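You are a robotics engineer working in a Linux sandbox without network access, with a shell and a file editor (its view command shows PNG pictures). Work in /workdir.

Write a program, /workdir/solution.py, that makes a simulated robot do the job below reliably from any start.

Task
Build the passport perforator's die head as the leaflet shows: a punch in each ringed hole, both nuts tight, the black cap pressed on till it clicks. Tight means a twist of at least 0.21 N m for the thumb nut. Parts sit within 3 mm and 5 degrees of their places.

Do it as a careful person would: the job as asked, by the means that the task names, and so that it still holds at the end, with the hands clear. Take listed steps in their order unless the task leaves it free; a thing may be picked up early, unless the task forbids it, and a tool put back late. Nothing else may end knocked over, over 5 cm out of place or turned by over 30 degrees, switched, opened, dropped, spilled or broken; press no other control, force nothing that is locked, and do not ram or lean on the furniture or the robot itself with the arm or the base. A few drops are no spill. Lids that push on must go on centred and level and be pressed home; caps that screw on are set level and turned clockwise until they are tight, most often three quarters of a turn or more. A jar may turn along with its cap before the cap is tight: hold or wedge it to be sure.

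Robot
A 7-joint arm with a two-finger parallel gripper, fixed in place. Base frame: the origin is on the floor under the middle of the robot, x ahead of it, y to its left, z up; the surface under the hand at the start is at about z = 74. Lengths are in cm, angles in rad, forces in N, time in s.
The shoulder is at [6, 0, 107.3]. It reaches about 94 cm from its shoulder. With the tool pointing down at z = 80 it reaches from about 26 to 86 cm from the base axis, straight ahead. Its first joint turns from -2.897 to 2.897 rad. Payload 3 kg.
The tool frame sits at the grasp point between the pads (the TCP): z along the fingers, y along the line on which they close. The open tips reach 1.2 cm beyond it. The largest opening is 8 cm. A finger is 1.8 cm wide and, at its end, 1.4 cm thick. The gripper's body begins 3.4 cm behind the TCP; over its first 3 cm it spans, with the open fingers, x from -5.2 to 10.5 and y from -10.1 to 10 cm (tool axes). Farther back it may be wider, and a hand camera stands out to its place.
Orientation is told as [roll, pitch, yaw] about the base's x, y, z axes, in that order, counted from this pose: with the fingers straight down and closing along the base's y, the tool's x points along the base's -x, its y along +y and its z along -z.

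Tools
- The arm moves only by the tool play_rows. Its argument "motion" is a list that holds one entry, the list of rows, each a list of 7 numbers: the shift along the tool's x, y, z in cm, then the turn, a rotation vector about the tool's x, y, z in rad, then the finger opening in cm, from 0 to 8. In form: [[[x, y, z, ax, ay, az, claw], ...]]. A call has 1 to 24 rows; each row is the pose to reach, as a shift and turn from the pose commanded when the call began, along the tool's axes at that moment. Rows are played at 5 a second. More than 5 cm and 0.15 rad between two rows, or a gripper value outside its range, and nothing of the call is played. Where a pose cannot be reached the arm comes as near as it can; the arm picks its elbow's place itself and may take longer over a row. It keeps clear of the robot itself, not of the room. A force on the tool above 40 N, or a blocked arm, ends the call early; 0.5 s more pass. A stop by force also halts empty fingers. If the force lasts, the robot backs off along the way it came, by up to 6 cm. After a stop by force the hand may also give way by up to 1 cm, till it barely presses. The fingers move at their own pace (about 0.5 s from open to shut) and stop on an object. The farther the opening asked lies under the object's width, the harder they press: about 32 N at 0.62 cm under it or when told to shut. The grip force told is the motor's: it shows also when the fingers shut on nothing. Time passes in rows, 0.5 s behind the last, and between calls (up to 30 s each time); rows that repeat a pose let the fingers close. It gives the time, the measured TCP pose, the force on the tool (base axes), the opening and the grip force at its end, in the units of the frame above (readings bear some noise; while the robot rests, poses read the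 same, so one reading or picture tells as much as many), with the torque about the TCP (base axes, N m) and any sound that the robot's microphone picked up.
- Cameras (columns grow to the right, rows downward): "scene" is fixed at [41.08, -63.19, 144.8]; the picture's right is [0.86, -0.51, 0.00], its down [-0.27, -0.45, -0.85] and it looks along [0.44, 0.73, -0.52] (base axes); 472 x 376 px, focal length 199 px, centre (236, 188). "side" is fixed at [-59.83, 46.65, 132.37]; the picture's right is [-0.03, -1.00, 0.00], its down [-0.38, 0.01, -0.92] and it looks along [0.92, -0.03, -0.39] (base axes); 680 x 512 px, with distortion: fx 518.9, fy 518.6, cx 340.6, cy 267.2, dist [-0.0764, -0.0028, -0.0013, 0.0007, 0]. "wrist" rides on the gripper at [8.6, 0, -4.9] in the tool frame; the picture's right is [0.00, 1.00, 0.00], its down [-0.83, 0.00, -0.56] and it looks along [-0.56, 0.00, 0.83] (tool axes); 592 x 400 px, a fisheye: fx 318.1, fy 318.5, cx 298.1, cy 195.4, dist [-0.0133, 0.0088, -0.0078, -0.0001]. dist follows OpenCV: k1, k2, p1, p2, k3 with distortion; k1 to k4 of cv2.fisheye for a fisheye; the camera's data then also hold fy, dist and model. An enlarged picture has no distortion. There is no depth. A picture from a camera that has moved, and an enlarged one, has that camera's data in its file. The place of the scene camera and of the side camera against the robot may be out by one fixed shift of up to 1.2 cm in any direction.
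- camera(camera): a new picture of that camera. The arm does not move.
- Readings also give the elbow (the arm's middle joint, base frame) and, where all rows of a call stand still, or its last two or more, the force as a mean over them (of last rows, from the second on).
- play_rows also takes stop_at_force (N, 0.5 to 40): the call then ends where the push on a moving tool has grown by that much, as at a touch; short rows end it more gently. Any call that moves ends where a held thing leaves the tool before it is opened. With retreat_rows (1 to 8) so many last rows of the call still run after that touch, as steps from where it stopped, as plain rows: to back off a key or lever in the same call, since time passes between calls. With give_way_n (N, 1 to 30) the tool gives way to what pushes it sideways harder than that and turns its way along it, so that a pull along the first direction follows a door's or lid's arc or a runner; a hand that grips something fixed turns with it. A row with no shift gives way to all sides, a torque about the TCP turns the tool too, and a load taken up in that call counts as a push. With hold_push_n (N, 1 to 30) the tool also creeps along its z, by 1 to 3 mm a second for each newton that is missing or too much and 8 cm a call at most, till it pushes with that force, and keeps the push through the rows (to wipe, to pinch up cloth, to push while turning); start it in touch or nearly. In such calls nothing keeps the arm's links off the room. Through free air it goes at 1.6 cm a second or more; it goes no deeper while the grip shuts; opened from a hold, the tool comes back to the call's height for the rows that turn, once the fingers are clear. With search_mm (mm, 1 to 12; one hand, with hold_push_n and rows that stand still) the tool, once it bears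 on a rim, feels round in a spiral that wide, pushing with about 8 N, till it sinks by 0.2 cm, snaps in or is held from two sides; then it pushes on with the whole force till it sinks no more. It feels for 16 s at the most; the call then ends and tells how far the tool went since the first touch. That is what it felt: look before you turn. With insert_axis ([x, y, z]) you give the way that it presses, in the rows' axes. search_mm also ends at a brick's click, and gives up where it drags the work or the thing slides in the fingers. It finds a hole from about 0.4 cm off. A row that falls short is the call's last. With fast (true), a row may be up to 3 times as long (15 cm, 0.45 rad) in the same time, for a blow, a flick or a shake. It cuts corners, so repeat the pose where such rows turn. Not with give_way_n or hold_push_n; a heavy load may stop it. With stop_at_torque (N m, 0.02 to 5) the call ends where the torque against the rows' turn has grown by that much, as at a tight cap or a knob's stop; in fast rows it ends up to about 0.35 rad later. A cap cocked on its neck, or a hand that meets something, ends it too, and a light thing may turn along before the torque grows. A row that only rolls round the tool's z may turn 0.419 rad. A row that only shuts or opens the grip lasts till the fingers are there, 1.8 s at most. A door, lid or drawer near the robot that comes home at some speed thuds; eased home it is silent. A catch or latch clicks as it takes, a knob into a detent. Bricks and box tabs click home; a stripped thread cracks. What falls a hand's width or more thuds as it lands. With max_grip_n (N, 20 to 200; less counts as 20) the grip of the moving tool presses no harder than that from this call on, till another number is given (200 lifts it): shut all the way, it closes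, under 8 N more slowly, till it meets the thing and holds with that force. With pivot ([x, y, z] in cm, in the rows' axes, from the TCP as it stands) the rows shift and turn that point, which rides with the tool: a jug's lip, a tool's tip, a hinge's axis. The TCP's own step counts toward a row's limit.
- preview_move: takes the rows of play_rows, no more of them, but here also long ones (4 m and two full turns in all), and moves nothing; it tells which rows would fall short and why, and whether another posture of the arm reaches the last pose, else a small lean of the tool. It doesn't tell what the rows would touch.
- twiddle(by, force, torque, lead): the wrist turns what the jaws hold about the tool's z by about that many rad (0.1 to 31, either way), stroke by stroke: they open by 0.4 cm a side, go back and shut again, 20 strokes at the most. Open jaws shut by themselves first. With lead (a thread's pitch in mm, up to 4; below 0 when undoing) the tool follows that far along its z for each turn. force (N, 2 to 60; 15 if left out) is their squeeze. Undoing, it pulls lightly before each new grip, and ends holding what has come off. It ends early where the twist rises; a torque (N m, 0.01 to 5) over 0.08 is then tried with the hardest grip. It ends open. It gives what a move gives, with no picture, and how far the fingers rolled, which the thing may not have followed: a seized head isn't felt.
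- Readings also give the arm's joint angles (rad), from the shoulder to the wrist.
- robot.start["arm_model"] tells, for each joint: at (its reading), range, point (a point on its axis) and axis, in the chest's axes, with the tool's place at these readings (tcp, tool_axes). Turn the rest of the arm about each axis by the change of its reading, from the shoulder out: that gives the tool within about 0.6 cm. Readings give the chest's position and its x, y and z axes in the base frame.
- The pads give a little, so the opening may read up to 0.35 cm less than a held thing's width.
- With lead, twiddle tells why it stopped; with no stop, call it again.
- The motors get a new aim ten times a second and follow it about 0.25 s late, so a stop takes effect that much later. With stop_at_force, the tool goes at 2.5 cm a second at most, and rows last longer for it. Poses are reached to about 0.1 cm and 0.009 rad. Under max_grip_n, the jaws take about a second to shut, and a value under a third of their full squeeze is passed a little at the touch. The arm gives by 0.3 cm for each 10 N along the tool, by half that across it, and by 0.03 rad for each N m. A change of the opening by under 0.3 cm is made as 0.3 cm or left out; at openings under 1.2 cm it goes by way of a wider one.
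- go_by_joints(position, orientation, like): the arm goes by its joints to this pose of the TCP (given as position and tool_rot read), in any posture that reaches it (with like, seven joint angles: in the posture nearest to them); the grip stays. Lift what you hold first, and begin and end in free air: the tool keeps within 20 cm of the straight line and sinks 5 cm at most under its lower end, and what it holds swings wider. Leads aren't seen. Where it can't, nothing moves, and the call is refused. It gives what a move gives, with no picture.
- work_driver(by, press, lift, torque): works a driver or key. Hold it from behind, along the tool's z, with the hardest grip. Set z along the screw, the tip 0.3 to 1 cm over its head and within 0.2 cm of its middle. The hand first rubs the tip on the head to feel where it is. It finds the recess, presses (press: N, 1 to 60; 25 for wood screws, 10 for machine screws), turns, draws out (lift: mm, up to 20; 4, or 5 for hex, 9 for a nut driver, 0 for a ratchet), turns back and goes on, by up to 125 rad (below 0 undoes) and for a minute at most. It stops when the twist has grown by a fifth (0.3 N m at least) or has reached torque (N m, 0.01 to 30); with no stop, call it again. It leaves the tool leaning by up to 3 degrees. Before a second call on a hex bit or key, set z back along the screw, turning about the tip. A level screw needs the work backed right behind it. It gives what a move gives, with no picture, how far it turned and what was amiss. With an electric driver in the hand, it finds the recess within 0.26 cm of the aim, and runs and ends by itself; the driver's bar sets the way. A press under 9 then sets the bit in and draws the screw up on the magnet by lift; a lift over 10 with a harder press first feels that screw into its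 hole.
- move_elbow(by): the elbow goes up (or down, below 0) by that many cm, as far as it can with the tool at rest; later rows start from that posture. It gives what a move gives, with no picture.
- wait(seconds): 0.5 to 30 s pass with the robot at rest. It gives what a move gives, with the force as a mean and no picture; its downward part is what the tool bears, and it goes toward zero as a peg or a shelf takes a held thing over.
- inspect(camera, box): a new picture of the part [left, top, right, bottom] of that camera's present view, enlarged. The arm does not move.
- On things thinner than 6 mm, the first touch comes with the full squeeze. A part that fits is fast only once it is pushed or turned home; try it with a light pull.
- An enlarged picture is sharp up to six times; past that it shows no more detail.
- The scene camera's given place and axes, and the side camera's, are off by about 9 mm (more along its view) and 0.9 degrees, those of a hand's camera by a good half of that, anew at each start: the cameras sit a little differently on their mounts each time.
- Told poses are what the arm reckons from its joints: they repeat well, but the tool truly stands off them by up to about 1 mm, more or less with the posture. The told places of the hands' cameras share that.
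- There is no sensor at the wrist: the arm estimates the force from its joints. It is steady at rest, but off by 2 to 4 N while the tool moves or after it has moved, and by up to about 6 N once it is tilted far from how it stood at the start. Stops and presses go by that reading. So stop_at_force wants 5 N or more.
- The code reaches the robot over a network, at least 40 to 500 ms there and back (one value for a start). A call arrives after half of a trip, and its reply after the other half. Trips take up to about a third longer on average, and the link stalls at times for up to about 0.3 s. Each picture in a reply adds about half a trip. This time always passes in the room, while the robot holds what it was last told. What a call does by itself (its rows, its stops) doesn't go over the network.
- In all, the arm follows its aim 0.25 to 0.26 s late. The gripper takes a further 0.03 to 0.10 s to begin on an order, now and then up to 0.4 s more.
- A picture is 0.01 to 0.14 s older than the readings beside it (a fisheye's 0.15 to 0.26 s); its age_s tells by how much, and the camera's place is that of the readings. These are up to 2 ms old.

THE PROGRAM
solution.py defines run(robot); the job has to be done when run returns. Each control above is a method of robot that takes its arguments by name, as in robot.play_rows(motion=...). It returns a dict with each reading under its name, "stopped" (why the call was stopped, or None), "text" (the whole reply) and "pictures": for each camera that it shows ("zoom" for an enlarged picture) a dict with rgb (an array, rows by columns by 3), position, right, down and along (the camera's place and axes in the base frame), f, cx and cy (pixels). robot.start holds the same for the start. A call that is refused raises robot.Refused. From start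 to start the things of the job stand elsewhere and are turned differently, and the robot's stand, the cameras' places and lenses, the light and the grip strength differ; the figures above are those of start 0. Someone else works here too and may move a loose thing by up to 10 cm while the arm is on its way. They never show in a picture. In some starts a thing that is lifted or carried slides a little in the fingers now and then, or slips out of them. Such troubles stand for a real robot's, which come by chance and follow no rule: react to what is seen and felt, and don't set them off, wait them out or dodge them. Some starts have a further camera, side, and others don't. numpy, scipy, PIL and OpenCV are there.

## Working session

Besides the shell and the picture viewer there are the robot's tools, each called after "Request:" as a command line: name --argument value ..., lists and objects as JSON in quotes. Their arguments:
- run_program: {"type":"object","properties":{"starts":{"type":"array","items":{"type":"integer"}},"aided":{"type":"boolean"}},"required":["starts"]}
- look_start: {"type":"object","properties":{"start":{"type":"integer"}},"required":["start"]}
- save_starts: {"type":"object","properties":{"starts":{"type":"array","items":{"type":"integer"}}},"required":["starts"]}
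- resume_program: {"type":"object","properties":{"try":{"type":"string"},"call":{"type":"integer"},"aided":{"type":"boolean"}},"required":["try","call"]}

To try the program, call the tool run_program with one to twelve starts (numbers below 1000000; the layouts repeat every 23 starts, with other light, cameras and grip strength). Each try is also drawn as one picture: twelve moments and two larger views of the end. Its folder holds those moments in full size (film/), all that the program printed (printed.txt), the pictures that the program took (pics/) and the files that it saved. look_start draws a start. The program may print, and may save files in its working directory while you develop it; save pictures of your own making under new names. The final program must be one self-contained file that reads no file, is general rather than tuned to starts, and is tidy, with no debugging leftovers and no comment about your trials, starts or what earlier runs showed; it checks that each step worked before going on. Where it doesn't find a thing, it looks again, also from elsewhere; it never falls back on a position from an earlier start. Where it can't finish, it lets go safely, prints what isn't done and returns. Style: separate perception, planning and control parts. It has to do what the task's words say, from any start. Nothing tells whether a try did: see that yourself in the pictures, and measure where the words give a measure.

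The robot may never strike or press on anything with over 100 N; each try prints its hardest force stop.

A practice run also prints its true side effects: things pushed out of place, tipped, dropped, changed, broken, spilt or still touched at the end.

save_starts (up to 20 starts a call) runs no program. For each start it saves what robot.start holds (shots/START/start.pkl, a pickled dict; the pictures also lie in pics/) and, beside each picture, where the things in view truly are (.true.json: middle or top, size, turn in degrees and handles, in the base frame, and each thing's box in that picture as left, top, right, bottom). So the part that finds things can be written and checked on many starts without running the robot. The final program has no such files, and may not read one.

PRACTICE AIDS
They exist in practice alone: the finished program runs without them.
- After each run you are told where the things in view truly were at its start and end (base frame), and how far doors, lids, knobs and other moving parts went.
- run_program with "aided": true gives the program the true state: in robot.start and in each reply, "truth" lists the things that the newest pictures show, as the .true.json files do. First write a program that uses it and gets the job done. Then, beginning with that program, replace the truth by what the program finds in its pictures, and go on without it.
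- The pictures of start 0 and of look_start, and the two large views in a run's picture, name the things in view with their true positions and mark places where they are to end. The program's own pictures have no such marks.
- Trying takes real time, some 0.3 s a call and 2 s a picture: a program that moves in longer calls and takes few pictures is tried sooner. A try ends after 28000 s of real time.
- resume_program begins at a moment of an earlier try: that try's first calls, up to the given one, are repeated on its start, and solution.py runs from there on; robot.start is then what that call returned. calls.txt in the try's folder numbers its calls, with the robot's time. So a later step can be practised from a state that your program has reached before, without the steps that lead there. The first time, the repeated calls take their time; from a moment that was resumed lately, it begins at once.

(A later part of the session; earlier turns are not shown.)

```bash
cd /workdir && cat src/45_scene.py
```

```text
def find_leaflet(spots, views):
    """The leaflet, from the spots of its print, which lie in one leaning plane; or None."""
    spots = spots[(spots[:, 2] > TABLE + 2) & (spots[:, 2] < TABLE + 27) & (np.hypot(*spots[:, :2].T) < 135)]
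    setback = (spots[:, 2] - TABLE) * np.tan(LEAFLET_LEAN)
    on_face, facing = np.zeros(len(spots), bool), 0.0
    for yaw in np.arange(0, 2 * np.pi, 0.01):
        depths = spots @ turn(yaw * UP)[:, 1] - setback
        close = abs(depths[:, None] - depths[::3]) < 0.5
        if close.size and close.sum(0).max() > on_face.sum():
            on_face, facing = close[:, close.sum(0).argmax()], yaw
    if on_face.sum() < 15:
        return None
    axes = turn(facing * UP)
    along, depths, _ = (spots[on_face] @ axes).T
    origin = axes @ (np.mean(np.percentile(along, (2, 98))), np.median(depths - setback[on_face]), TABLE)
    rough = Pose(origin, axes @ turn((-LEAFLET_LEAN, 0, 0)))
    return Thing(LEAFLET, Matcher(LEAFLET, views, axes=axes).fit(rough, (2.0, 0.3, 0, 0, 0, 0.015))[0])


RESTING_TILTS = {SPRING: [np.pi / 2], PUNCH: [np.pi / 2 - 0.12, np.pi],
                 NUT: [np.pi / 2, np.pi], CAP: [np.pi / 2, np.pi]}
PROPPED = np.array([0.25, 0.25, 0.25, 0.16, 0.16, 0.1])
TUMBLED = np.array([0.9, 0.9, 0.9, 0.1, 0.1, 0.1])
LEAST_RATING, HINT_RATING = 0.27, 0.09


def resting(shape, tilt, yaw):
    """The pose of a shape tipped by the tilt, with its middle over the origin and its lowest point level with it."""
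    axes = turn(yaw * UP) @ turn((tilt, 0, 0))
    x, y, _ = axes[:, 2] * shape.height / 2
    return Pose((-x, -y, -(shape.cloud @ axes[2]).min()), axes)


def upright_postures(shape):
    """The ways a shape may stand about, each with the edges that then show from above."""
    heights = (0, 0.8, 1.4) if shape in PLATES else (0,)
    yaws = [0] if shape.round else np.arange(0, np.pi, np.pi / 45)
    return [(Pose.level(0, 0, z, yaw), shape.top) for yaw in yaws for z in heights]


def fallen_postures(shape):
    """Groups of like ways in which a shape may lie or stick in its floor, each with the edges that show from above."""
    groups = [[resting(shape, tilt, yaw) for yaw in yaws] for tilt in RESTING_TILTS.get(shape, [])
              for yaws in (np.arange(24).reshape(8, 3) * np.pi / 12 if tilt < 2 else [[0]])]
    groups += [[Pose(-SHANK * UP)]] * (shape is PUNCH)
    return [[(pose, [shape.outline(pose.inverse()(100 * UP))]) for pose in group] for group in groups]


def tumbled(shape, views, low, high):
    """Rough poses of a plate that may lie anyhow: rolled round the line along which its colour shows from all sides."""
    spots = np.random.default_rng(0).uniform((*low, TABLE), (*high, TABLE + POST_TOP + 1), (1000, 500, 3))
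    maps = [np.dstack([shape.paint(view.rgb * view.mount.balance), np.ones(view.rgb.shape[:2])]).astype(np.float32)
            * view.uncovered()[..., None] for view in views]
    found, seen = sum(sample(image, view.pixels(spots)) for image, view in zip(maps, views)).transpose(2, 0, 1)
    suit = found / (seen + 1)
    body = spots[suit > max(0.3, 0.7 * suit.max())]
    if len(body) < 10:
        return []
    body = body[np.linalg.norm(body - np.median(body, axis=0), axis=1) < 12]
    along = np.linalg.eigh(np.cov(body.T))[1][:, -1]
    middle = body.mean(0) + along * np.percentile((body - body.mean(0)) @ along, (3, 97)).mean()
    across = unit(np.cross(UP, along))
    frame = Pose(middle, np.c_[along, across, np.cross(along, across)])
    return [frame @ Pose(R=turn((roll, 0, 0))) @ Pose((0, -np.sign(roll) * aside, -0.3))
            for roll in np.linspace(-1.65, 1.65, 12) for aside in (0, 2.5)]


def usual_doubt(shape, pose):
    """How a thing of this shape may be off a rough pose in which it rests."""
    if shape in PLATES:
        return np.array([0.4, 0.4, 0.5, 0.12, 0.12, 0.05])
    if not shape.round:
        return np.array([0.3, 0.3, 0, 0, 0, 0.03])
    flat = min(abs(pose.tilt - tilt) for tilt in [0, *RESTING_TILTS[shape]]) < 1e-3
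    return np.array([0.15, 0.15, 0, 0, 0, 0.1 * (abs(pose.R[2, 2]) < 0.98)]) if flat else PROPPED / 2


def fallen_fits(matcher, rough):
    """Poses near a rough one that the views bear out, each with its support; the part may lie propped up."""
    doubt = usual_doubt(matcher.shape, rough)
    pose, support = matcher.fit(rough, doubt)
    fits = [(pose, support), matcher.best([matcher.refine(rough, doubt)])]
    if support > 0.12:
        propped, gain = matcher.fit(pose, PROPPED if matcher.shape.round else 1.8 * doubt)
        fits.append((propped, gain - 0.06))
    return fits


def odds(pose):
    """The weight of a fallen part's pose; one that shows only a punch's head suits too many pictures."""
    return 0.75 if pose.p[2] < TABLE - 1 else 1.5


def sunk(thing):
    """Whether a thing would have to reach into the table, with more than the shank of an upright punch."""
    allowed = SHANK + 0.3 if thing.shape is PUNCH and thing.pose.tilt < 0.05 else 0.3 if thing.shape.round else 0.6
    return thing.cloud()[:, 2].min() < TABLE - allowed


def overlap(thing, other):
    """Whether two things would have to share their space."""
    points = other.pose.inverse()(thing.pose(thing.shape.core))
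    inside = np.any([solid.distance(points) == 0 for solid in other.shape.solids], axis=0)
    return inside.mean() > 0.25 or np.linalg.norm(thing.middle - other.middle) < 0.9


class TableTop:
    """Where the table top is: what has its colour, and what that encloses."""

    def __init__(self, overview):
        off_hue = np.ptp(np.log((overview.colour + 8) / np.add(TABLE_COLOUR, 8)), axis=-1)
        like = (off_hue < 0.16) & (overview.colour[..., 0] > 150)
        like = cv2.morphologyEx(like.astype(np.uint8), cv2.MORPH_OPEN, np.ones((21, 21), np.uint8))
        _, areas, sizes, _ = cv2.connectedComponentsWithStats(like)
        sizes = sizes[1:, cv2.CC_STAT_AREA]
        rows, columns = np.nonzero(np.isin(areas, 1 + np.flatnonzero(sizes > 0.08 * sizes.max())))
        hull = ConvexHull(overview.origin + np.c_[columns, rows] * overview.CELL)
        spread = np.vstack([hull.points[hull.vertices], hull.points[::47]])
        self.cloud = np.c_[spread, np.full(len(spread), TABLE)]
        self.outline, self.low, self.high = hull.equations, hull.min_bound - 4, hull.max_bound + 4

    def inset(self, points):
        """How far the outermost of the points is inside the table's edge."""
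        return -(points[..., :2] @ self.outline[:, :2].T + self.outline[:, 2]).max()


class Scene:
    """The things on the table as last seen; the stack is the shoe and the parts seated on it."""

    SEARCH_ORDER = (SHOE, BLOCK, HOLDER, BACKING_PLATE, DIE_PLATE, SPRING, CAP, REST, NUT, PUNCH)

    def __init__(self):
        self.things, self.seated, self.held, self.hints, self.table = [], [], [], {}, None

    def all(self, shape):
        return [thing for thing in self.things if thing.shape is shape]

    def loose(self, shape):
        return [thing for thing in self.all(shape) if thing not in self.seated]

    def others(self, *things):
        return [thing for thing in self.things if thing not in things]

    def lacking(self, shape):
        return shape.count - sum(thing.shape is shape for thing in self.things + self.held)

    def missing(self):
        return [shape for shape in self.SEARCH_ORDER if self.lacking(shape)]

    def parts_missing(self):
        return [shape for shape in self.missing() if shape not in (BLOCK, REST)]

    def forget(self, thing):
        self.things, self.seated = self.others(thing), [part for part in self.seated if part is not thing]

    def take(self, thing):
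        self.forget(thing)
        self.held = [thing]

    def put(self, thing):
        self.things, self.held = self.things + [thing], []

    def survey(self, views, low, high):
        """Calibrates the camera on views of the whole table and finds the things in them."""
        mount, self.things = views[0].mount, []
        spots = calibrate(mount, views)
        mount.balance = mount.balance * TABLE_COLOUR / Overview(views[::3], low, high).table_colour()
        self.table = TableTop(Overview(views, low, high))
        low, high = self.table.low, self.table.high
        self.find(views, Overview(views, low, high), (SHOE, BLOCK, SPRING, CAP))
        if self.things:
            adjust(mount, views, self.things, np.array([0.3, 0.3, 0.3, 0.005, 0.005, 0.005]))
        self.things += filter(None, [find_leaflet(spots, views)])
        self.find(views, Overview(views, low, high, self.all(LEAFLET)), self.missing())
        self.find_anyhow(views, low, high)

    def accept(self, shape, rated):
        """Adds missing things in the best possible of the rated poses; a doubtful one becomes a hint."""
        for pose, rating in sorted(rated, key=lambda pair: -pair[1]):
            thing = Thing(shape, pose)
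            if rating <= HINT_RATING or not self.lacking(shape):
                return
            if sunk(thing) or any(overlap(thing, other) for other in self.things):
                continue
            if rating < LEAST_RATING:
                self.hints[shape] = thing.middle
                return
            self.things = self.things + [thing]

    def find(self, views, overview, shapes):
        """Adds the missing things of these shapes that stand upright on the table."""
        for shape in shapes:
            self.accept(shape, self.standing(shape, views, overview))

    def find_anyhow(self, views, low, high):
        """Adds the missing things, however they stand or lie."""
        self.hints = {}
        overview = self.missing() and Overview(views, low, high, self.all(LEAFLET))
        for shape in self.missing() if self.all(SHOE) else ():
            fallen = self.fallen(shape, views, low, high) if shape in self.parts_missing() else []
            self.accept(shape, self.standing(shape, views, overview) + fallen)

    def standing(self, shape, views, overview):
        """Rated poses of a shape upright on the table."""
        matcher = Matcher(shape, views, self.things)
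        roughs = overview.candidates(shape, upright_postures(shape), self.lacking(shape) + 4, self.things, self.table)
        fits = [matcher.fit(rough, usual_doubt(shape, rough)) for rough in roughs]
        return [(pose, support * ramp(matcher.paint(pose), -0.25, 0.6)) for pose, support in fits]

    def fallen(self, shape, views, low, high):
        """Rated poses of a part however it lies, from what the known things leave unaccounted for."""
        rests = [view.without(self.things, self.table) for view in views]
        matcher, novel = Matcher(shape, views, self.things), Matcher(shape, rests, self.things)
        roughs = [pose for overview in [Overview(rests, low, high), *(self.perches(rests) if shape.round else ())]
                  for postures in [upright_postures(shape), *fallen_postures(shape)]
                  for pose in overview.candidates(shape, postures, self.lacking(shape) + 2, self.things, self.table)]
        roughs = sorted(((novel.paint(pose), pose) for pose in roughs + self.niches(shape)), key=lambda pair: -pair[0])
        likely = [pose for paint, pose in roughs[:6 + 6 * self.lacking(shape)] if paint > 0.1]
        fits = [fit for pose in likely for fit in fallen_fits(matcher, pose)]
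        if shape in PLATES and all(support < 0.55 for _, support in fits):
            fits += [matcher.fit(rough, TUMBLED) for rough in tumbled(shape, rests, low, high)]
        return [(pose, support * odds(pose) * ramp(novel.paint(pose), 0.15, 0.6)) for pose, support in fits]

    def perches(self, views):
        """Overviews of the faces in sight on which a part may have landed."""
        tops = [thing for thing in self.things
                if not thing.shape.round and thing.shape is not LEAFLET and self.in_sight(thing, views, 0.2)]
        floors = [(thing, thing.pose(UP * thing.shape.solids[0].high[2])[2]) for thing in tops]
        floors += [(thing, floor + 1.0) for thing, floor in floors if thing.shape is HOLDER and thing in self.seated]
        return [Overview(views, thing.cloud().min(0)[:2] - 4, thing.cloud().max(0)[:2] + 4, floor=floor)
                for thing, floor in floors]

    def niches(self, shape):
        """The poses of a part that has fallen onto a post or into a hole of the stack."""
        return [seat.pose(base) for seat in NICHES for base in self.stack()
                if seat.shape is shape and base.shape is seat.base]

    def revise(self, views, centre, radius):
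        """Checks the things round a place against new views, and looks there for those that are missing."""
        middle = np.clip(centre[:2], self.table.low, self.table.high)
        low, high = np.maximum(middle - radius - 14, self.table.low), np.minimum(middle + radius + 14, self.table.high)
        if np.linalg.norm((self.stack()[0].pose.p - centre)[:2]) < radius + 5 and not self.track_stack(views):
            self.find_stack(views, low, high)
        self.check_top(views)
        for thing in self.near(centre, radius):
            if self.in_sight(thing, views) and not self.track(thing, views, usual_doubt(thing.shape, thing.pose) / 2):
                self.forget(thing)
        self.find_anyhow(views, low, high)

    def find_stack(self, views, low, high):
        """Looks for a stack that was moved, by its uppermost plate."""
        top = [thing for thing in self.stack() if not thing.shape.round][-1]
        others = self.others(*self.stack())
        overview = Overview(views, low, high, self.all(LEAFLET), top.pose.p[2])
        below = top.pose.inverse() @ self.stack()[0].pose
        roughs = [Pose((*pose.p[:2], top.pose.p[2]), pose.R) @ Pose.level(0, 0, 0, yaw) @ below for yaw in (0, np.pi)
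                  for pose in overview.candidates(top.shape, upright_postures(top.shape), 4, others, self.table)]
        matcher = Matcher(Group(self.stack()), views, others)
        fits = [matcher.fit(rough, usual_doubt(SHOE, rough)) for rough in roughs]
        pose, rating = max(fits, key=lambda fit: fit[1], default=(None, 0))
        if rating > LEAST_RATING:
            self.move_stack(self.stack()[0], pose)

    def near(self, centre, radius):
        """The things round a place that stand by themselves."""
        return [thing for thing in self.others(*self.stack()) if thing.shape is not LEAFLET
                and np.linalg.norm((thing.middle - centre)[:2]) < radius + thing.shape.radius / 2]

    def in_sight(self, thing, views, share=0.55):
        return any(s.share > share for s in Matcher(thing.shape, views, self.others(thing)).sightings(thing.pose))

    def still_there(self, thing, views):
        """Whether the views show a thing near its place, which is left as it is."""
        matcher = Matcher(thing.shape, views, self.others(thing))
        return matcher.fit(thing.pose, usual_doubt(thing.shape, thing.pose) / 2)[1] > 0.15

    def locate(self, thing, views, doubt):
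        """Where the views show a thing; None if they don't show it near its place."""
        pose, rating = Matcher(thing.shape, views, self.others(thing)).fit(thing.pose, doubt)
        return pose if rating > LEAST_RATING else None

    def track(self, thing, views, doubt):
        """Sets a thing to where the views show it; False if they don't."""
        pose = self.locate(thing, views, doubt)
        thing.pose = pose or thing.pose
        return pose is not None

    def stack(self):
        return self.all(SHOE) + self.seated

    def top(self):
        """The uppermost parts of the stack."""
        return [part for part in self.seated if part.shape is self.seated[-1].shape]

    def occupant(self, seat):
        """The part in a seat, or None; one that has fallen into it counts as seated from now on."""
        part = next((thing for thing in self.things if any(seat.holds(thing, base) for base in self.stack())), None)
        if part and part not in self.seated:
            self.seated.append(part)
        return part

    def check_top(self, views):
        """Forgets those of the stack's uppermost parts that the views show to be gone; False if there are any."""
        def gone(part):
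            if part.shape is not PUNCH:
                return self.in_sight(part, views, 0.25) and not self.still_there(part, views)
            others = self.others(part)
            _, empty = Matcher(EMPTY_HOLE, views, others).fit(part.pose.raised(SHANK), (0.04, 0.04, 0, 0, 0, 0))
            _, filled = Matcher(PUNCH, views, others).fit(part.pose, (0.04, 0.04, 0.03, 0, 0, 0))
            return empty > max(filled, 0.1) + 0.14

        lost = list(filter(gone, self.top()))
        for part in lost:
            self.forget(part)
        return not lost

    def move_stack(self, base, pose):
        """Sets one part of the stack to a pose and takes the rest along."""
        shift = pose @ base.pose.inverse()
        for thing in self.stack():
            thing.pose = (shift @ thing.pose).squared()

    def track_stack(self, views, base=None):
        """Sets the stack to where the views show it, and then more closely by one of its parts."""
        shoe = self.stack()[0]
        level = Pose.level(*shoe.pose.p[:2], TABLE, shoe.pose.yaw)
        matcher = Matcher(Group(self.stack()), views, self.others(*self.stack()))
        pose, rating = matcher.fit(level, (0.2, 0.2, 0.07, 0.002, 0.002, 0.015))
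        if rating < LEAST_RATING:
            return False
        self.move_stack(shoe, pose)
        if base:
            matcher = Matcher(base.shape, views, self.others(base))
            self.move_stack(base, matcher.refine(base.pose, (0.04, 0.04, 0.03, 0.001, 0.001, 0.003), (0.08, 0.04)))
        return True
```

```bash
cd /workdir && cat dev/tr.sh dev/sum.sh dev/calls.py; ls dev; dev/tr.sh 039_start17 225 245 260
```

```text
#!/bin/bash
# tr.sh run from to [width]
cut -c1-${4:-175} /workdir/runs/$1/trace.txt | awk -v a=$2 -v b=$3 '$1>=a && $1<=b' | sed -e 's/  */ /g' -e 's/\[ /[/g' -e 's/ \]/]/g' -e 's/-0\. /0 /g' -e 's/0\. /0 /g' -e 's/-0\.\]/0]/g' -e 's/0\.\]/0]/g' -e 's/\([^0-9]\)0\./\1./g'
#!/bin/bash
# sum.sh prefix [width]: the notable lines of each try
for r in /workdir/runs/$1*; do echo "== $(basename $r) $(tail -n2 $r/printed.txt | cut -c1-110 | tr '\n' ' ')"; grep -E "MISHAP|DROP|EMPTY|make_room|revised|truth \[|set_aside|search_table|find_stack" $r/trace.txt | grep -v "on purpose" | sed -e 's/  */ /g' -e 's/\[ /[/g' -e 's/ \]/]/g' -e 's/ | missing \[\]//' -e 's/revised: gone | //' -e 's/^ *\([0-9]*\) [0-9.]* /\1 /' | cut -c1-${2:-170} | head -n ${3:-14}; done
import sys; sys.path.insert(0,'/workdir/dev')
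import rec,glob,numpy as np
np.set_printoptions(precision=2,suppress=True,linewidth=200)
d=glob.glob('/workdir/runs/'+sys.argv[1]+'*')[0]; a,b=int(sys.argv[2]),int(sys.argv[3]); L=rec.load(d)
for i,(n,kw,r,t) in enumerate(L):
    if a<=i<=b:
        if 'joint angles' in r: print(i,n,len(kw['motion'][0]) if 'motion' in kw else '','t',r['time'],np.array(r['position']),'q',np.array(r['joint angles']),'F',np.array(r['ft_force']),r['finger_gap'],(r.get('stopped') or '')[:70])
        elif 'refused' in r: print(i,n,r['refused'])
        if 't' in sys.argv[4:]: print(r.get('text'))
__pycache__
build.sh
calls.py
cfg.json
corpus.py
data.py
ed.py
lib.py
m0.py
pic.py
pics.py
rec.py
slips.py
stops.py
sum.sh
tr.sh
wrap.py
x1.py
xlib.py
 226 437.5 swung
 226 437.5 went [32.18 63.16 87.28]/[1.17 .15 0] e [.02 -.03 .02] q [.02 1.49 -.01 .01]
 229 441.6 went [32.7 64.17 87.33]/[-.21 .25 0] e [-.01 0 .02] q [-.09 1.54 .36 1.12]
 231 441.6 fit stack .62 d [.01 -.04 -.07] [0 0 0] err [.19 -.1 -.07]
 231 441.6 stack die shoe [35.1 51.6 73.93] 2.338 err [.19 -.1 -.07]
 231 441.6 revised: gone | new punch@[31.64 64.91 71.2] err [.14 -.19 -.1] | missing []
 231 441.6 > fill punch[0 1.8 -1.8]
 231 441.6 > pick punch@[31.64 64.91 71.2] .
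 232 459.0 went [31.61 64.95 81.54]/[.79 0 0] e [-.03 .04 -.01] q [-.03 1.58 .03 .39]
 233 459.0 fit punch .54 d [.02 0 0] [0 0 0] err [.17 -.19 -.1]
 233 459.0 > take punch@[31.67 64.91 71.2] w1.3 [31.67 64.91 75.55]/[.79 0 0]
 235 464.2 feel e [.01 -.03 .01] 
 236 465.2 fingers .0 1.31
 237 466.0 MISHAP the arm was stopped (stopped in row 2: the force on the tool passed its limit at 135 N (the readings are from after the stop); the commanded pose is now the measured one)
 237 466.0 > recover None
 238 466.7 MISHAP the punch slipped out of the fingers
 238 466.7 > recover None
 239 467.6 fingers 1.0 1.01
 240 469.0 > look_round [32.13 65.06 76.12]
 241 472.9 went [29.9 65.43 93.72]/[-.21 .25 .01] e [-.08 -.09 .03] q [-.1 1.52 .34 1.2]
 243 476.8 went [30.59 61.33 93.35]/[1.19 .15 0] e [-.03 .03 -.03] q [.06 1.59 -.04 .02]
 245 480.8 went [34.92 63.71 93.5]/[2.69 .2 0] e [-.02 .02 -.06] q [.21 1.54 -.37 -1.3]
```

```bash
cd /workdir && export OMP_NUM_THREADS=1 OPENBLAS_NUM_THREADS=1; python dev/calls.py 039_start17 233 241 t | cut -c1-400; dev/tr.sh 039_start17 170 226 200 | grep -v "went\|swung" | tail -40
```

```text
taken
234 play_rows 2 t 460.4 [31.74 64.95 81.56] q [ 1.22  0.79 -0.03  1.57  0.03  0.78  0.39] F [-0.2  1.7 -2.2] 2.3 
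time: 460.4
position: [31.74, 64.95, 81.56]
tool_rot: [0.0, 0.002, 0.786]
ft_force: [-0.2, 1.7, -2.2]
wrist_torque: [-0.1, -0.12, 0.03]
finger_gap: 2.3
finger_force: 0.1
joint angles: [1.22, 0.787, -0.031, 1.574, 0.033, 0.782, 0.389]
elbow: [15.91, 26.41, 123.81]
joints allow a turn about the tool's z of: [2.094, -4.538]
chest position: [0.01, -0.0, 107.28]
chest axes: [[1.0, 0.0, 0.0], [0.0, 1.0, 0.0], [0.0, 0.0, 1.0]]
235 play_rows 16 t 464.2 [31.68 64.88 75.56] q [ 1.22  0.91 -0.02  1.54  0.03  0.7   0.39] F [-0.2  0.2 -0.7] 2.3 
time: 464.2
position: [31.68, 64.88, 75.56]
tool_rot: [0.0, 0.002, 0.786]
ft_force: [-0.2, 0.2, -0.7]
wrist_torque: [0.08, 0.08, 0.03]
finger_gap: 2.3
finger_force: 0.1
joint angles: [1.215, 0.906, -0.024, 1.536, 0.03, 0.702, 0.391]
elbow: [16.58, 28.0, 120.29]
joints allow a turn about the tool's z of: [2.094, -4.538]
chest position: [0.01, -0.0, 107.28]
chest axes: [[1.0, 0.0, 0.0], [0.0, 1.0, 0.0], [0.0, 0.0, 1.0]]
236 play_rows 1 t 465.2 [31.45 64.78 75.26] q [ 1.22  0.9  -0.02  1.55  0.03  0.68  0.39] F [-4.6  5.3 -8. ] 1.31 
time: 465.2
position: [31.45, 64.78, 75.26]
tool_rot: [0.003, -0.003, 0.787]
ft_force: [-4.6, 5.3, -8.0]
mean force: [-3.17, 0.7, -1.48]
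wrist_torque: [0.26, 0.69, 0.08]
finger_gap: 1.31
finger_force: 20.9
joint angles: [1.216, 0.904, -0.023, 1.55, 0.03, 0.684, 0.393]
elbow: [16.58, 28.0, 120.29]
joints allow a turn about the tool's z of: [2.094, -4.538]
chest position: [0.03, -0.01, 107.28]
chest axes: [[1.0, 0.0, -0.0002], [0.0, 1.0, 0.0001], [0.0002, -0.0001, 1.0]]
237 play_rows 4 t 466.0 [31.02 65.18 75.74] q [ 1.24  0.9  -0.04  1.54  0.01  0.7   0.42] F [-4.8  2.  -0.2] 2.42 stopped in row 2: the force on the tool passed its limit at 135 N (the
time: 466.0
position: [31.02, 65.18, 75.74]
tool_rot: [-0.026, -0.012, 0.787]
ft_force: [-4.8, 2.0, -0.2]
wrist_torque: [0.0, -0.55, 0.17]
finger_gap: 2.42
finger_force: 0.1
joint angles: [1.244, 0.904, -0.044, 1.536, 0.01, 0.702, 0.422]
elbow: [15.9, 28.19, 120.39]
joints allow a turn about the tool's z of: [2.094, -4.538]
chest position: [-0.2, 0.02, 107.3]
chest axes: [[1.0, 0.0003, 0.0018], [-0.0003, 1.0, -0.0002], [-0.0018, 0.0002, 1.0]]
stops so far: 1, the hardest at 135 N
stopped in row 2: the force on the tool passed its limit at 135 N (the readings are from after the stop); the commanded pose is now the measured one
238 play_rows 5 t 466.7 [32.13 65.06 76.12] q [ 1.23  0.91 -0.04  1.51  0.02  0.73  0.41] F [0.8 2.  0.7] 0.0 stopped in row 1: the force on the tool passed its limit at 59 N (the 
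time: 466.7
position: [32.13, 65.06, 76.12]
tool_rot: [-0.021, 0.004, 0.778]
ft_force: [0.8, 2.0, 0.7]
wrist_torque: [-0.02, -0.15, -0.05]
finger_gap: 0.0
finger_force: 18.2
joint angles: [1.225, 0.908, -0.038, 1.511, 0.017, 0.733, 0.408]
elbow: [16.5, 28.1, 120.3]
joints allow a turn about the tool's z of: [2.094, -4.538]
chest position: [-0.0, 0.0, 107.3]
chest axes: [[1.0, 0.0, 0.0], [0.0, 1.0, 0.0001], [0.0, -0.0001, 1.0]]
stops so far: 2, the hardest at 135 N
stopped in row 1: the force on the tool passed its limit at 59 N (the readings are from after the stop); the commanded pose is now the measured one
239 play_rows 1 t 467.6 [31.97 65.2  76.19] q [ 1.23  0.91 -0.04  1.51  0.02  0.73  0.41] F [0.2 1.8 2. ] 1.01 
time: 467.6
position: [31.97, 65.2, 76.19]
tool_rot: [-0.017, 0.0, 0.78]
ft_force: [0.2, 1.8, 2.0]
mean force: [-0.86, -0.07, 1.81]
wrist_torque: [0.15, -0.19, 0.04]
finger_gap: 1.01
finger_force: 0.1
joint angles: [1.225, 0.906, -0.037, 1.513, 0.019, 0.728, 0.408]
elbow: [16.42, 28.09, 120.29]
joints allow a turn about the tool's z of: [2.094, -4.538]
chest position: [0.01, 0.02, 107.3]
chest axes: [[1.0, 0.0, -0.0001], [0.0, 1.0, 0.0], [0.0001, 0.0, 1.0]]
stops so far: 2, the hardest at 135 N
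240 play_rows 4 t 469.0 [32.07 65.03 85.54] q [ 1.22  0.72 -0.03  1.57  0.01  0.85  0.41] F [-0.7  0.7 -1.4] 0.99 
time: 469.0
position: [32.07, 65.03, 85.54]
tool_rot: [-0.018, -0.002, 0.778]
ft_force: [-0.7, 0.7, -1.4]
wrist_torque: [0.17, -0.14, -0.07]
finger_gap: 0.99
finger_force: 0.0
joint angles: [1.22, 0.724, -0.033, 1.569, 0.007, 0.855, 0.412]
elbow: [15.6, 25.4, 125.5]
joints allow a turn about the tool's z of: [2.094, -4.538]
chest position: [-0.0, 0.01, 107.3]
chest axes: [[1.0, 0.0, 0.0], [0.0, 1.0, 0.0], [0.0, 0.0, 1.0]]
stops so far: 2, the hardest at 135 N
241 play_rows 16 t 472.9 [29.9  65.43 93.72] q [ 1.24  0.62 -0.1   1.52  0.34  1.07  1.2 ] F [ 0.5  1.5 -0.4] 7.96 
time: 472.9
position: [29.9, 65.43, 93.72]
tool_rot: [0.007, 0.246, -0.212]
ft_force: [0.5, 1.5, -0.4]
mean force: [0.29, 1.42, -0.22]
wrist_torque: [-0.1, -0.22, 0.07]
finger_gap: 7.96
finger_force: 0.1
joint angles: [1.243, 0.618, -0.096, 1.525, 0.342, 1.068, 1.199]
elbow: [14.81, 23.39, 128.31]
joints allow a turn about the tool's z of: [1.047, -5.411]
chest position: [-0.0, 0.01, 107.3]
chest axes: [[1.0, 0.0, 0.0], [0.0, 1.0, 0.0], [0.0, 0.0, 1.0]]
stops so far: 2, the hardest at 135 N
 184 358.1 fit punch .73 d [.02 -.04 0] [0 0 0] err [.15 -.19 0]
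 184 358.1 > take punch@[40.35 56.31 74.] w1.3 [40.35 56.31 77.7]/[1.05 0 0]
 186 363.4 feel e [-.02 -.01 .04] 
 187 364.4 fingers .0 1.22
 188 365.8 > sight punch[0 -1.8 -1.8]
 191 367.9 load punch .69 d [.05 .12 -.02] [.01 0 0] err [.08 -.07 -.05]
 191 367.9 load punch .69 d [.06 .12 -.03] [.01 0 0] err [.09 -.06 -.06]
 191 367.9 load punch .69 d [.08 .19 -.05] [.01 0 0] err [.11 -.02 -.08]
 191 367.9 fit stack .66 d [.01 .01 .03] [0 0 0] err [.22 -.1 .03]
 191 367.9 stack die shoe [35.14 51.62 74.03] 2.335 err [.22 -.1 .03]
 191 367.9 stack punch holder [35.1 51.58 78.95] -.807 err [.1 -.12 .05]
 191 367.9 = drop .75 [33.81 50.34 77.14]/[0 -.01 .07] grip [-.11 .01 3.76]/[1.05 0 -.01]
 191 367.9 > insert punch[0 -1.8 -1.8] drop .75 [33.81 50.34 77.14]/[0 -.01 .07]
 194 372.2 lined [0 -.01 .24] [-.01 -.06 0]
 195 375.4 feel e [.01 .01 -.05] 
 195 375.4 > release 4.00
 196 376.4 fingers 2.3 2.32
 197 377.6 > confirm punch[0 -1.8 -1.8] punch@[33.84 50.34 77.84]
 198 377.6 fit stack .64 d [-.01 .01 -.03] [0 0 0] err [.2 -.11 -.03]
 198 377.6 stack die shoe [35.11 51.6 73.97] 2.338 err [.2 -.11 -.03]
 198 377.6 fit punch .40 d [-.01 .02 .06] [0 0 0] err [.18 -.14 .02]
 198 377.6 > pick punch@[40.64 39.64 74.] .
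 200 380.9 chk punch block .91 d [.05 0 0] [0 0 0] err 
 200 380.9 chk cap .79 d [.05 -.12 0] [0 0 0] err 
 200 380.9 chk thumb nut .78 d [0 -.19 0] [0 0 0] err [.14 -.16 .05]
 200 380.9 fit punch .75 d [.04 -.05 0] [0 0 0] err [.08 -.11 0]
 200 380.9 > take punch@[40.68 39.59 74.] w1.3 [40.68 39.59 77.7]/[1.05 0 0]
 202 386.3 feel e [.06 -.05 -.01] 
 203 387.2 fingers .0 1.22
 206 396.5 feel e [.04 -.03 .02] 
 208 398.7 DROP corridor [3.26 -4.26 4.]
 208 398.7 > recover [33.11 63.62 74.]
 209 399.5 > look_round [33.11 63.62 74.]
 217 415.3 fit stack .61 d [-.02 .03 -.02] [0 0 0] err [.18 -.06 -.02]
 217 415.3 stack die shoe [35.09 51.64 73.98] 2.339 err [.18 -.06 -.02]
 217 415.3 fit punch .47 d [-.02 .05 0] [0 0 0] err [.17 -.11 0]
 217 415.3 revised: gone | new | missing ['punch']
 217 415.3 truth [([32.6, 64.2, 73.1], 5)]
 217 415.3 > follow_hint
 217 415.3 > look_round [32.57 64.2 73.1] 12.00
```

```bash
cd /workdir && cat dev/build.sh; cat dev/xlib.py | head -250
```

```text
#!/bin/bash
# build.sh [dev]  -> solution.py
cd /workdir
python - "$@" <<'PY'
import glob,sys
parts=[open(f).read().strip('\n') for f in sorted(glob.glob('src/[0-9]*.py'))]
text=parts[0]+'\n'+'\n\n\n'.join(parts[1:])+'\n'
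if 'dev' in sys.argv: text+=open('dev/wrap.py').read()
compile(text,'solution.py','exec'); open('solution.py','w').write(text); print(len(text.splitlines()),'lines')
PY
import numpy as np, time, pickle, cv2
from scipy.spatial.transform import Rotation as Rot
from scipy.optimize import least_squares
R0=np.diag([-1.,1,-1])
def rot(rpy): return Rot.from_euler('xyz',rpy).as_matrix()@R0
def rpy(R): return Rot.from_matrix(R@R0).as_euler('xyz')
def Rz(a): return Rot.from_rotvec([0,0,a]).as_matrix()
def Ry(a): return Rot.from_rotvec([0,a,0]).as_matrix()
def toolR(yaw,pitch=0): return Rz(yaw)@Ry(pitch)@R0   # pitch<0: fingers lean away from the camera side
CAM=np.array([8.6,0,-4.9])
class Kin:
    def __init__(s,start):
        m=start['arm_model']; s.at=np.array(m['at']); s.rng=np.array(m['range'])
        s.pt=np.array(m['point'])+start['chest position']; s.ax=np.array(m['axis']); s.ax/=np.linalg.norm(s.ax,axis=1)[:,None]
        s.p=np.array(m['tcp'])+start['chest position']; s.R=Rot.from_matrix(np.array(m['tool_axes']).T).as_matrix()
    def fk(s,q):
        R=np.eye(3); t=np.zeros(3); A=[];P=[]
        Rs=Rot.from_rotvec(s.ax*(q-s.at)[:,None]).as_matrix()
        for i in range(7):
            A.append(R@s.ax[i]); P.append(R@s.pt[i]+t)
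            t=t+R@(s.pt[i]-Rs[i]@s.pt[i]); R=R@Rs[i]
        p=R@s.p+t; A=np.array(A);P=np.array(P)
        return p,R@s.R,np.vstack([np.cross(A,p-P).T/30,A.T])
    def ik(s,p,R):
        az=np.arctan2(p[1],p[0]-6); yaw=np.arctan2(-R[0,1],R[1,1])
        q7=(az-yaw+0.785+np.pi)%(2*np.pi)-np.pi-0.785
        ref=np.array([az,0.4,0,1.7,0,1.0,q7]); q=ref.copy()
        for it in range(80):
            pp,RR,J=s.fk(q); e=np.r_[(p-pp)/30,Rot.from_matrix(R@RR.T).as_rotvec()]
            if np.linalg.norm(e)<1e-4: return q
            W=np.diag([1,1,.1,1,1,1,1]); dq=W@J.T@np.linalg.solve(J@W@J.T+1e-4*np.eye(6),e)
            dq*=min(1,0.3/np.abs(dq).max()); q=np.clip(q+dq,s.rng[:,0],s.rng[:,1]); q[3]=max(q[3],0.47)
        return None
class Arm:
    def __init__(s,robot):
        s.r=robot; s.kin=Kin(robot.start); s.upd(robot.start); s.claw=min(8.,s.gap); s.shots=[]; s.truth=robot.start.get('truth')
    def upd(s,r):
        if 'position' in r:
            s.p=np.array(r['position']); s.R=rot(r['tool_rot']); s.gap=r['finger_gap']; s.last=r; s.q=np.array(r['joint angles'])
        if 'truth' in r: s.truth=r['truth']
        return r
    def joints(s,p,R):
        q=s.kin.ik(np.array(p,float),R)
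        kw={} if q is None else dict(like=[float(x) for x in q])
        return s.upd(s.r.go_by_joints(position=[float(x) for x in p],orientation=[float(x) for x in rpy(R)],**kw))
    def line(s,p,R=None,claw=None,step=3.,hold=0,**kw):
        if R is None: R=s.R
        if claw is not None: s.claw=claw
        d=s.R.T@(np.array(p)-s.p); w=Rot.from_matrix(s.R.T@R).as_rotvec()
        n=max(1,int(np.ceil(max(np.linalg.norm(d)/step,np.linalg.norm(w)/0.14))))
        if n>24-hold:
            f=(23.5-hold)/n; r=s.line(s.p+s.R@d*f,s.R@Rot.from_rotvec(w*f).as_matrix(),step=step,**kw)
            return r if r['stopped'] else s.line(p,R,step=step,hold=hold,**kw)
        rows=[[*map(float,d*k/n),*map(float,w*k/n),float(s.claw)] for k in list(range(1,n+1))+[n]*hold]
        return s.upd(s.r.play_rows(motion=[rows],**kw))
    def fine(s,p,R):
        for i in range(3):
            r=s.line(p,R)
            if np.linalg.norm(s.p-p)<0.025: break
        return r
    def grip(s,claw,n=3,**kw):
        s.claw=claw; return s.upd(s.r.play_rows(motion=[[[0,0,0,0,0,0,float(claw)]]*n],**kw))
    def snap(s,tag=''):
        r=s.upd(s.r.camera(camera='wrist')); return s.keep(r['pictures']['wrist'],tag)
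    def keep(s,pic,tag):
        pic=dict(pic); pic.update(tag=tag,p=s.p,R=s.R,gap=s.gap,q=s.q,truth=s.truth); s.shots.append(pic); return pic
    def zoom(s,target,radius,tag=''):
        w=dict(f=318.1,cx=298.1,cy=195.4)
        Rc=np.array([[0,1,0],[-.8268,0,-.5625],[-.5625,0,.8268]])
        v=Rc@(s.R.T@(np.array(target)-s.p)-CAM); th=np.arccos(v[2]/np.linalg.norm(v)); u=v[:2]/max(1e-9,np.linalg.norm(v[:2]))*th*w['f']+[w['cx'],w['cy']]
        h=radius/np.linalg.norm(v)*w['f']
        box=[int(max(0,u[0]-h)),int(max(0,u[1]-h)),int(min(592,u[0]+h)),int(min(400,u[1]+h))]
        r=s.upd(s.r.inspect(camera='wrist',box=box)); pic=s.keep(r['pictures']['zoom'],tag); pic['box']=box; return pic
    def view(s,target,dist,yaw,elev):
        "camera looks at target along its axis; elev = angle of view from vertical"
        R=toolR(yaw,np.arctan2(.5625,.8268)-elev); along=R@np.array([-.5625,0,.8268])
        return s.joints(np.array(target)-along*dist-R@CAM,R)
    def save(s,name='shots.pkl'): pickle.dump(s.shots,open(name,'wb'))
def things(t,name): return [x for x in t if x['name']==name]
def brief(r):
    return ' | '.join(l for l in r['text'].split('\n') if not l.startswith(('chest','elbow','joint')))
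```

```bash
cd /workdir && grep -H -A4 -E "> take punch@\[ *[-0-9.]+ +[-0-9.]+ +7[012]\.[0-9]*" runs/*/trace.txt | sed -e 's/  */ /g' | cut -c1-170 | head -80; grep -H "truth \[" runs/*/trace.txt | grep -E "7[0-3]\.[0-9]\]" | cut -c1-150 | sed -e 's/  */ /g' | head -30
```

```text
runs/034_start9/trace.txt: 298 683.1 > take punch@[48.5 55.68 71.2 ] w1.3 [48.31 55.49 75.51]/[-2.36 0.26 0. ]
runs/034_start9/trace.txt- 300 689.0 feel e [ 0.01 -0.02 0.02] 
runs/034_start9/trace.txt- 301 690.1 fingers 0.0 1.18
runs/034_start9/trace.txt- 302 691.7 > sight punch[ 4.2 1.8 -1.8]
runs/034_start9/trace.txt- 303 694.0 went [48.44 60.4 85.77]/[-2.45 0.26 0. ] e [ 0.03 -0. 0. ] q [ 0.16 1.62 -0.33 -2.65]
--
runs/039_start17/trace.txt: 233 459.0 > take punch@[31.67 64.91 71.2 ] w1.3 [31.67 64.91 75.55]/[ 0.79 0. -0. ]
runs/039_start17/trace.txt- 235 464.2 feel e [ 0.01 -0.03 0.01] 
runs/039_start17/trace.txt- 236 465.2 fingers 0.0 1.31
runs/039_start17/trace.txt- 237 466.0 MISHAP the arm was stopped (stopped in row 2: the force on the tool passed its limit at 135 N (the readings are from after the stop)
runs/039_start17/trace.txt- 237 466.0 > recover None
runs/039_start17/trace.txt: 217 415.3 truth [([32.6, 64.2, 73.1], 5)]
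runs/039_start17/trace.txt: 249 486.5 truth [([30.3, 66.6, 72.2], 5)]
runs/039_start17/trace.txt: 262 511.3 truth [([29.8, 67.3, 72.1], 2)]
runs/039_start17/trace.txt: 271 536.2 truth [([29.5, 67.3, 72.1], 4)]
runs/039_start17/trace.txt: 308 586.4 truth [([29.9, 67.3, 72.1], 3)]
runs/039_start17/trace.txt: 370 708.4 truth [([42.1, 60.6, 72.1], 5)]
runs/039_start17/trace.txt: 406 753.3 truth [([44.3, 61.1, 72.1], 0)]
runs/039_start17/trace.txt: 422 800.0 truth [([44.3, 61.1, 72.1], 0)]
```

```bash
cd /workdir && cat dev/wrap.py
```

```text
# ---------------- dev wrapper (not part of the final program) ----------------
import sys as _sys, time as _time, traceback as _tb, pickle as _pk, json as _js, os as _os
_sys.path.insert(0,'/workdir/dev')
import rec as _rec
np.set_printoptions(precision=2,suppress=True,linewidth=250)
cv2.setNumThreads(1)
_C=_js.load(open('/workdir/dev/cfg.json')); _C={**_C,**_C.get(_os.getcwd().split('start')[-1],{})}; _rng=np.random.default_rng(abs(hash(_os.getcwd()))%2**31)
_T=open('trace.txt','w'); _S={'r':None,'t':0,'depth':0,'fits':open('fits.pkl','wb'),'states':open('states.pkl','wb'),'drop':None,'prints':0,'drops':0}
_N={'stack':'die shoe','punch':'die punch','spring':'urethane spring','cap':'strike cap','plate rest':'die plate rest'}
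_SH={s.name:s for s in (SHOE,BLOCK,REST,LEAFLET,*PLATES,SPRING,NUT,CAP,PUNCH)}
def _f(x):
    if isinstance(x,Pose): return '%s/%s'%(x.p,np.array(hand_angles(x.R)) if x.R[2,2]<-.3 else turn_vector(x.R))
    if isinstance(x,Thing): return '%s@%s'%(x.shape.name,x.pose.p)+('T%.2f'%x.pose.tilt if x.pose.tilt>.05 else '')
    if isinstance(x,Seat): return '%s%s'%(x.shape.name,np.array(x.place))
    if isinstance(x,Placing): return 'drop %.2f %s'%(x.drop,_f(x.goal))
    if isinstance(x,Grasp): return 'w%.1f %s'%(x.width,_f(x.tool))
    if isinstance(x,float): return '%.2f'%x
    if isinstance(x,list): return '%dv'%len(x) if x and isinstance(x[0],View) else ''
    if callable(x): return '.'
    return str(x)[:60]
def _log(*a): print('%4d %6.1f'%(_S['r'].n,_S['r'].time),' '*_S['depth'],*a,file=_T,flush=True)
def _wrap(cls,name,pre=True,post=None):
    f=getattr(cls,name)
    def g(self,*a,**k):
        if pre: _log('>',name,*map(_f,a))
        _S['depth']+=1
        try: r=f(self,*a,**k)
        except Mishap as e:
            if not getattr(e,'seen',0): e.seen=1; _log('MISHAP',*e.args)
            raise
        finally: _S['depth']-=1
        if post: post(self,r,*a,**k)
        return r
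    setattr(cls,name,g)
def _truth(shape,pose):
    mid=pose(UP*(4.5 if shape.height>8 else shape.height/2))
    c=[mid-x['centre'] for x in (_S['r'].truth or []) if x['name']==_N.get(shape.name,shape.name)]
    return min(c,key=np.linalg.norm) if c else ''
_fit=Matcher.fit
def _fit2(self,pose,doubt):
    p,r=_fit(self,pose,doubt); f=_sys._getframe(1); caller=f.f_code.co_name
    if caller=='<listcomp>': caller=f.f_back.f_code.co_name
    if caller in('locate','still_there','track_stack','track_load'):
        _log({'still_there':'chk','track_load':'load'}.get(caller,'fit'),self.shape.name,'%.2f'%r,'d',p.p-pose.p,turn_vector(p.R@pose.R.T),'err',_truth(self.shape,p))
        _pk.dump(dict(n=_S['r'].n,caller=caller,shape=self.shape.name,views=[v.n for v in self.views],prior=(pose.p,pose.R),pose=(p.p,p.R),doubt=doubt,axes=self.axes,rating=r,others=[(t.shape.name,t.pose.p,t.pose.R) for t in self.others],mount=(self.views[0].mount.pose.p,self.views[0].mount.pose.R,self.views[0].mount.balance)),_S['fits']); _S['fits'].flush()
    return p,r
Matcher.fit=_fit2
_vi=View.__init__
def _vi2(self,*a): _vi(self,*a); self.n=_S['r'].n
View.__init__=_vi2
def _tt(t): return (t.shape.name,t.pose.p,t.pose.R)
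def _dump(kind,**k):
    j=_S['job']; sc=j.scene; m=j.eye.mount; L=j.arm.load
    _pk.dump(dict(k,kind=kind,n=_S['r'].n,things=[_tt(t) for t in sc.things],seated=[sc.things.index(t) for t in sc.seated],table=sc.table and dict(vars(sc.table)),mount=(m.pose.p,m.pose.R,m.balance),
        load=L and (_tt(L.thing),L.grip.p,L.grip.R,L.width),claw=j.arm.claw,aim=(j.arm.aim.p,j.arm.aim.R),middle=j.hand.middle_bearing,step=_S.get('step',0)),_S['states']); _S['states'].flush()
_rv=Scene.revise
def _rv2(self,views,centre,radius):
    _dump('revise',views=[v.n for v in views],centre=centre,radius=radius); old=list(self.things); _rv(self,views,centre,radius)
    _log('revised: gone',*[_f(t) for t in old if t not in self.things],'| new',*['%s err %s'%(_f(t),_truth(t.shape,t.pose)) for t in self.things if t not in old],'| missing',[s.name for s in self.missing()])
    for s in self.parts_missing(): _log('   truth',[(x['centre'],x['tilt']) for x in (_S['r'].truth or []) if x['name']==_N.get(s.name,s.name) and not any(np.linalg.norm(t.middle-x['centre'])<.6 for t in self.all(s))])
Scene.revise=_rv2
def _scene(self,r,*a,**k): _log('scene',len(self.things),'missing',[s.name for s in self.missing()],*[_f(t) for t in self.things])
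def _arm_drop(s,r,thing,*a,**k):
    if r and _rng.random()<_C.get('drop',{}).get(thing.shape.name,0) and _S['drops']<_C.get('most',99) and _S.get('last')!=_S['step']: _S['drop']=_rng.uniform(*_C.get('range',(0,1.2)))
_play=Arm.play
def _play2(self,path,claw=None,**k):
    if _S['drop'] is not None and self.load and _sys._getframe(1).f_code.co_name=='go':
        u,_S['drop']=_S['drop'],None; _S['drops']+=1; _S['last']=_S['step']; n=min(len(path)-1,int(u*len(path))); a=max(0,n-12)
        if a: _play(self,path[:a])
        P=(path+[path[-1]]*4)[a:n+3]; steps=[self.aim.inverse()@p for p in P]
        self.read(self.robot.play_rows(motion=[[np.r_[s.p,turn_vector(s.R),0 if i<n-a else self.load.width+1.2].tolist() for i,s in enumerate(steps)]])); self.aim=self.pose
        _log('DROP',self.load.thing.shape.name,'u %.2f'%u,_f(path[n])); self.read(self.robot.play_rows(motion=[[[0]*7]])); raise Mishap('dropped on purpose')
    return _play(self,path,claw,**k)
Arm.play=_play2
for _n in('fill','run_down','tighten','press_cap','confirm','insert','strokes','make_room'): _wrap(Job,_n)
_wrap(Scene,'check_top',pre=False,post=lambda s,r,*a:r or _log('EMPTY SEAT'))
_wrap(Job,'sight',post=lambda s,r,*a:_log('=',_f(r),'grip',_f(s.arm.load.grip)))
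_wrap(Job,'gauge',pre=False,post=lambda s,r,*a:_log('gauge %.2f'%r))
_wrap(Job,'fetch',pre=False); _wrap(Handler,'pick',post=_arm_drop)
for _n in('take','drag_free','set_aside','recover','look_round','release','search_table','follow_hint'): _wrap(Handler,_n)
_wrap(Handler,'go',pre=False,post=lambda s,r,*a:_log('went',_f(s.arm.pose),'e',s.arm.pose.p-a[0].p,'q',np.array(s.arm.joints)[[2,3,4,6]]))
_wrap(Scene,'survey',pre=False,post=_scene); _wrap(Scene,'find_stack')
_wrap(Arm,'feel',pre=False,post=lambda s,r,*a:_log('feel e',s.pose.p-a[0].p,(s.stopped or '')[:50]))
_wrap(Arm,'line_up',pre=False,post=lambda s,r,*a:_log('lined',s.pose.p-a[0].p,turn_vector(s.pose.R@a[0].R.T)*10))
_wrap(Arm,'swing',pre=False,post=lambda s,r,*a:_log('swung') if _S['r'].n>45 else 0)
_wrap(Scene,'move_stack',pre=False,post=lambda s,r,*a:_log('stack',a[0].shape.name,a[1].p,'%.3f'%a[1].yaw,'err',_truth(a[0].shape,a[1])))
_wrap(Arm,'wipe',post=lambda s,r,*a:_log('wiped',_f(s.pose),s.stopped)); _wrap(Arm,'wiggle'); _wrap(Arm,'set_fingers',pre=False,post=lambda s,r,*a:_log('fingers',a[0],s.gap))
_wrap(Arm,'twiddle',pre=False,post=lambda s,r,*a,**k:_log('twiddle',s.stopped))
_rc=Handler.recover
def _rc2(self,place): _dump('recover',place=place); _S['drop']=None; return _rc(self,place)
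Handler.recover=_rc2
_ps=Job.persist
def _steal(j):
    sc=j.scene; things,seated=list(sc.things),list(sc.seated); p=sc.top(); p=p[_rng.integers(len(p))]; keep=p.pose
    try:
        if j.hand.pick(p,lambda L:0):
            to=j.base(HOLDER).pose((_rng.uniform(-4,4),_rng.uniform(-1,1),0))-keep.p; _S['drop']=None
            j.arm.move(j.arm.aim.shifted((to[0],to[1],-1.6))); j.arm.load=None; j.arm.set_fingers(3.0); j.arm.move(j.arm.aim.raised(5)); _log('DROP stolen punch')
    except Mishap: j.arm.load=None; j.arm.set_fingers(3.0); j.arm.move(j.arm.aim.raised(5)); _log('DROP stolen punch slipped')
    p.pose=keep; sc.things,sc.seated,sc.held=things,seated,[]
def _plant(j,mode):
    global release_tilts
    h,A,sc=j.hand,j.arm,j.scene; keep=release_tilts; shape={'nut':NUT,'cap':CAP}.get(mode,PUNCH)
    try:
        if mode=='corridor':
            if not any(h.pick(p,lambda L:0) for p in sc.loose(PUNCH) if p.pose.tilt<.1): return
            Lf=sc.all(LEAFLET)[0]; F=Pose.level(*Lf.pose.p,Lf.pose.yaw); x=np.clip(F.inverse()(sc.stack()[0].pose.p)[0]+_rng.uniform(-12,12),-19,19); P=h.planner(); at=F((x,-_rng.uniform(2.5,4.5),0))
            c=[Pose(at+z*UP,hand_axes(F.yaw+y,p)) for z in np.arange(4,14.) for p in(0,.2,-.2) for y in np.arange(4)*np.pi/2]
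            t=next(t for t in c if P.descent_cost(t,2.5,6)<3 and P.room(t,2.5,A.load)>.4); h.go(t.raised(6)); A.descend(t); A.play([A.aim],2.6); A.load=None; sc.held=[]; A.move(t.raised(6)); _log('DROP corridor',F.inverse()(t.p)); h.recover(at)
        else:
            for tilt in RESTING_TILTS[shape]:
                p=max(sc.loose(shape),key=lambda t:t.pose.tilt); release_tilts=lambda s:[(tilt,tilt)]
                if h.pick(p,h.stowing_cost(p)): h.set_aside(); h.look_round(p.middle,10)
            _log('DROP planted',mode,[_f(p) for p in sc.loose(shape) if p.pose.tilt>1])
    except Mishap as m: release_tilts=keep; h.recover(m.place)
    release_tilts=keep
def _cycles(j,count):
    import re
    A=j.arm; res={}; keep=ROUND_GRIPS[BACKING_PLATE]; rel=j.hand.release; seat=SEATS[12]; mode=[None]
    def release(rise):
        if mode[0] and A.load.thing.shape is BACKING_PLATE and A.aim.p[2]>TABLE+7:
            if mode[0]=='rest': A.play([A.aim.raised(z) for z in (-.08,-.16,-.16)])
            w=A.load.width; A.play([A.aim],w+1); s=A.stopped; res.setdefault(mode[0]+('' if (w>3)==(mode[0]=='flat') else '?'),[]).append(int(re.search(r'at (\d+) N',s)[1]) if s else 0); _log('RELEASED',mode[0],s)
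        rel(rise)
    j.hand.release=release
    for k in range(count):
        kind=('flat','shank','rest')[k%3]; mode[0]=None; ROUND_GRIPS[BACKING_PLATE]=keep; P=j.base(BACKING_PLATE)
        try:
            if j.hand.pick(P,j.hand.stowing_cost(P)): j.hand.set_aside()
        except Mishap as m: j.hand.recover(m.place)
        if kind=='flat': ROUND_GRIPS.pop(BACKING_PLATE)
        mode[0]=kind
        try: _ps(j,partial(j.fill,seat))
        except Mishap: break
    for k,v in res.items(): print(k,v)
def _ps2(self,step):
    if _C.get('cycles') and _S.get('step',0)==14: _cycles(self,_C['cycles']); raise Mishap('dev stop')
    if _S.get('step',0)>=_C.get('stop',99): raise Mishap('dev stop')
    if _S.get('step',0) in _C.get('steal',()): _steal(self)
    if str(_S.get('step',0)) in _C.get('plant',{}): _plant(self,_C['plant'][str(_S.get('step',0))])
    _dump('step')
    try: _ps(self,step)
    except Mishap: raise
    except Exception: print(_tb.format_exc()[-900:]); raise
    _S['step']=_S.get('step',0)+1
Job.persist=_ps2
def _restore(j,st):
    sc=j.scene; T=lambda n,p,R:Thing(_SH[n],Pose(p,R)); sc.things=[T(*t) for t in st['things']]; sc.seated=[sc.things[i] for i in st['seated']]
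    sc.table=TableTop.__new__(TableTop); vars(sc.table).update(st['table']); m=j.eye.mount; m.pose=Pose(*st['mount'][:2]); m.balance=st['mount'][2]
    j.arm.claw=st['claw']; j.arm.aim=Pose(*st['aim']); j.hand.middle_bearing=st['middle']; _S['step']=st['step']; rest=j.steps()[st['step']:]; j.steps=lambda:rest
    if st['load']: t,p,R,w=st['load']; j.arm.load=Load(T(*t),Pose(p,R),w); sc.held=[j.arm.load.thing]
    if st['kind']=='recover': j.hand.recover(st['place'])
def run(robot):
    _S['r']=r=_rec.Rec(robot); t=_time.time(); c=_time.process_time()
    try:
        st=None
        if _C.get('resume'):
            d='/workdir/runs/'+_C['resume']; st=[s for s in _rec.load(d,'states.pkl') if s['n']==_C['call'] and s['kind']!='revise'][0]
            r.start={**_pk.load(open(d+'/log.pkl','rb'))[2],**{k:v for k,v in r.start.items() if k!='arm_model'}}
        _S['job']=j=Job(r)
        if st: _restore(j,st)
        j.run()
    except Exception: print(_tb.format_exc()[-900:])
    print('calls %d sim %.0f real %.0f cpu %.0f drops %d'%(r.n,r.time,_time.time()-t,_time.process_time()-c,_S['drops']),'MB',__import__('resource').getrusage(0).ru_maxrss//1024)
```

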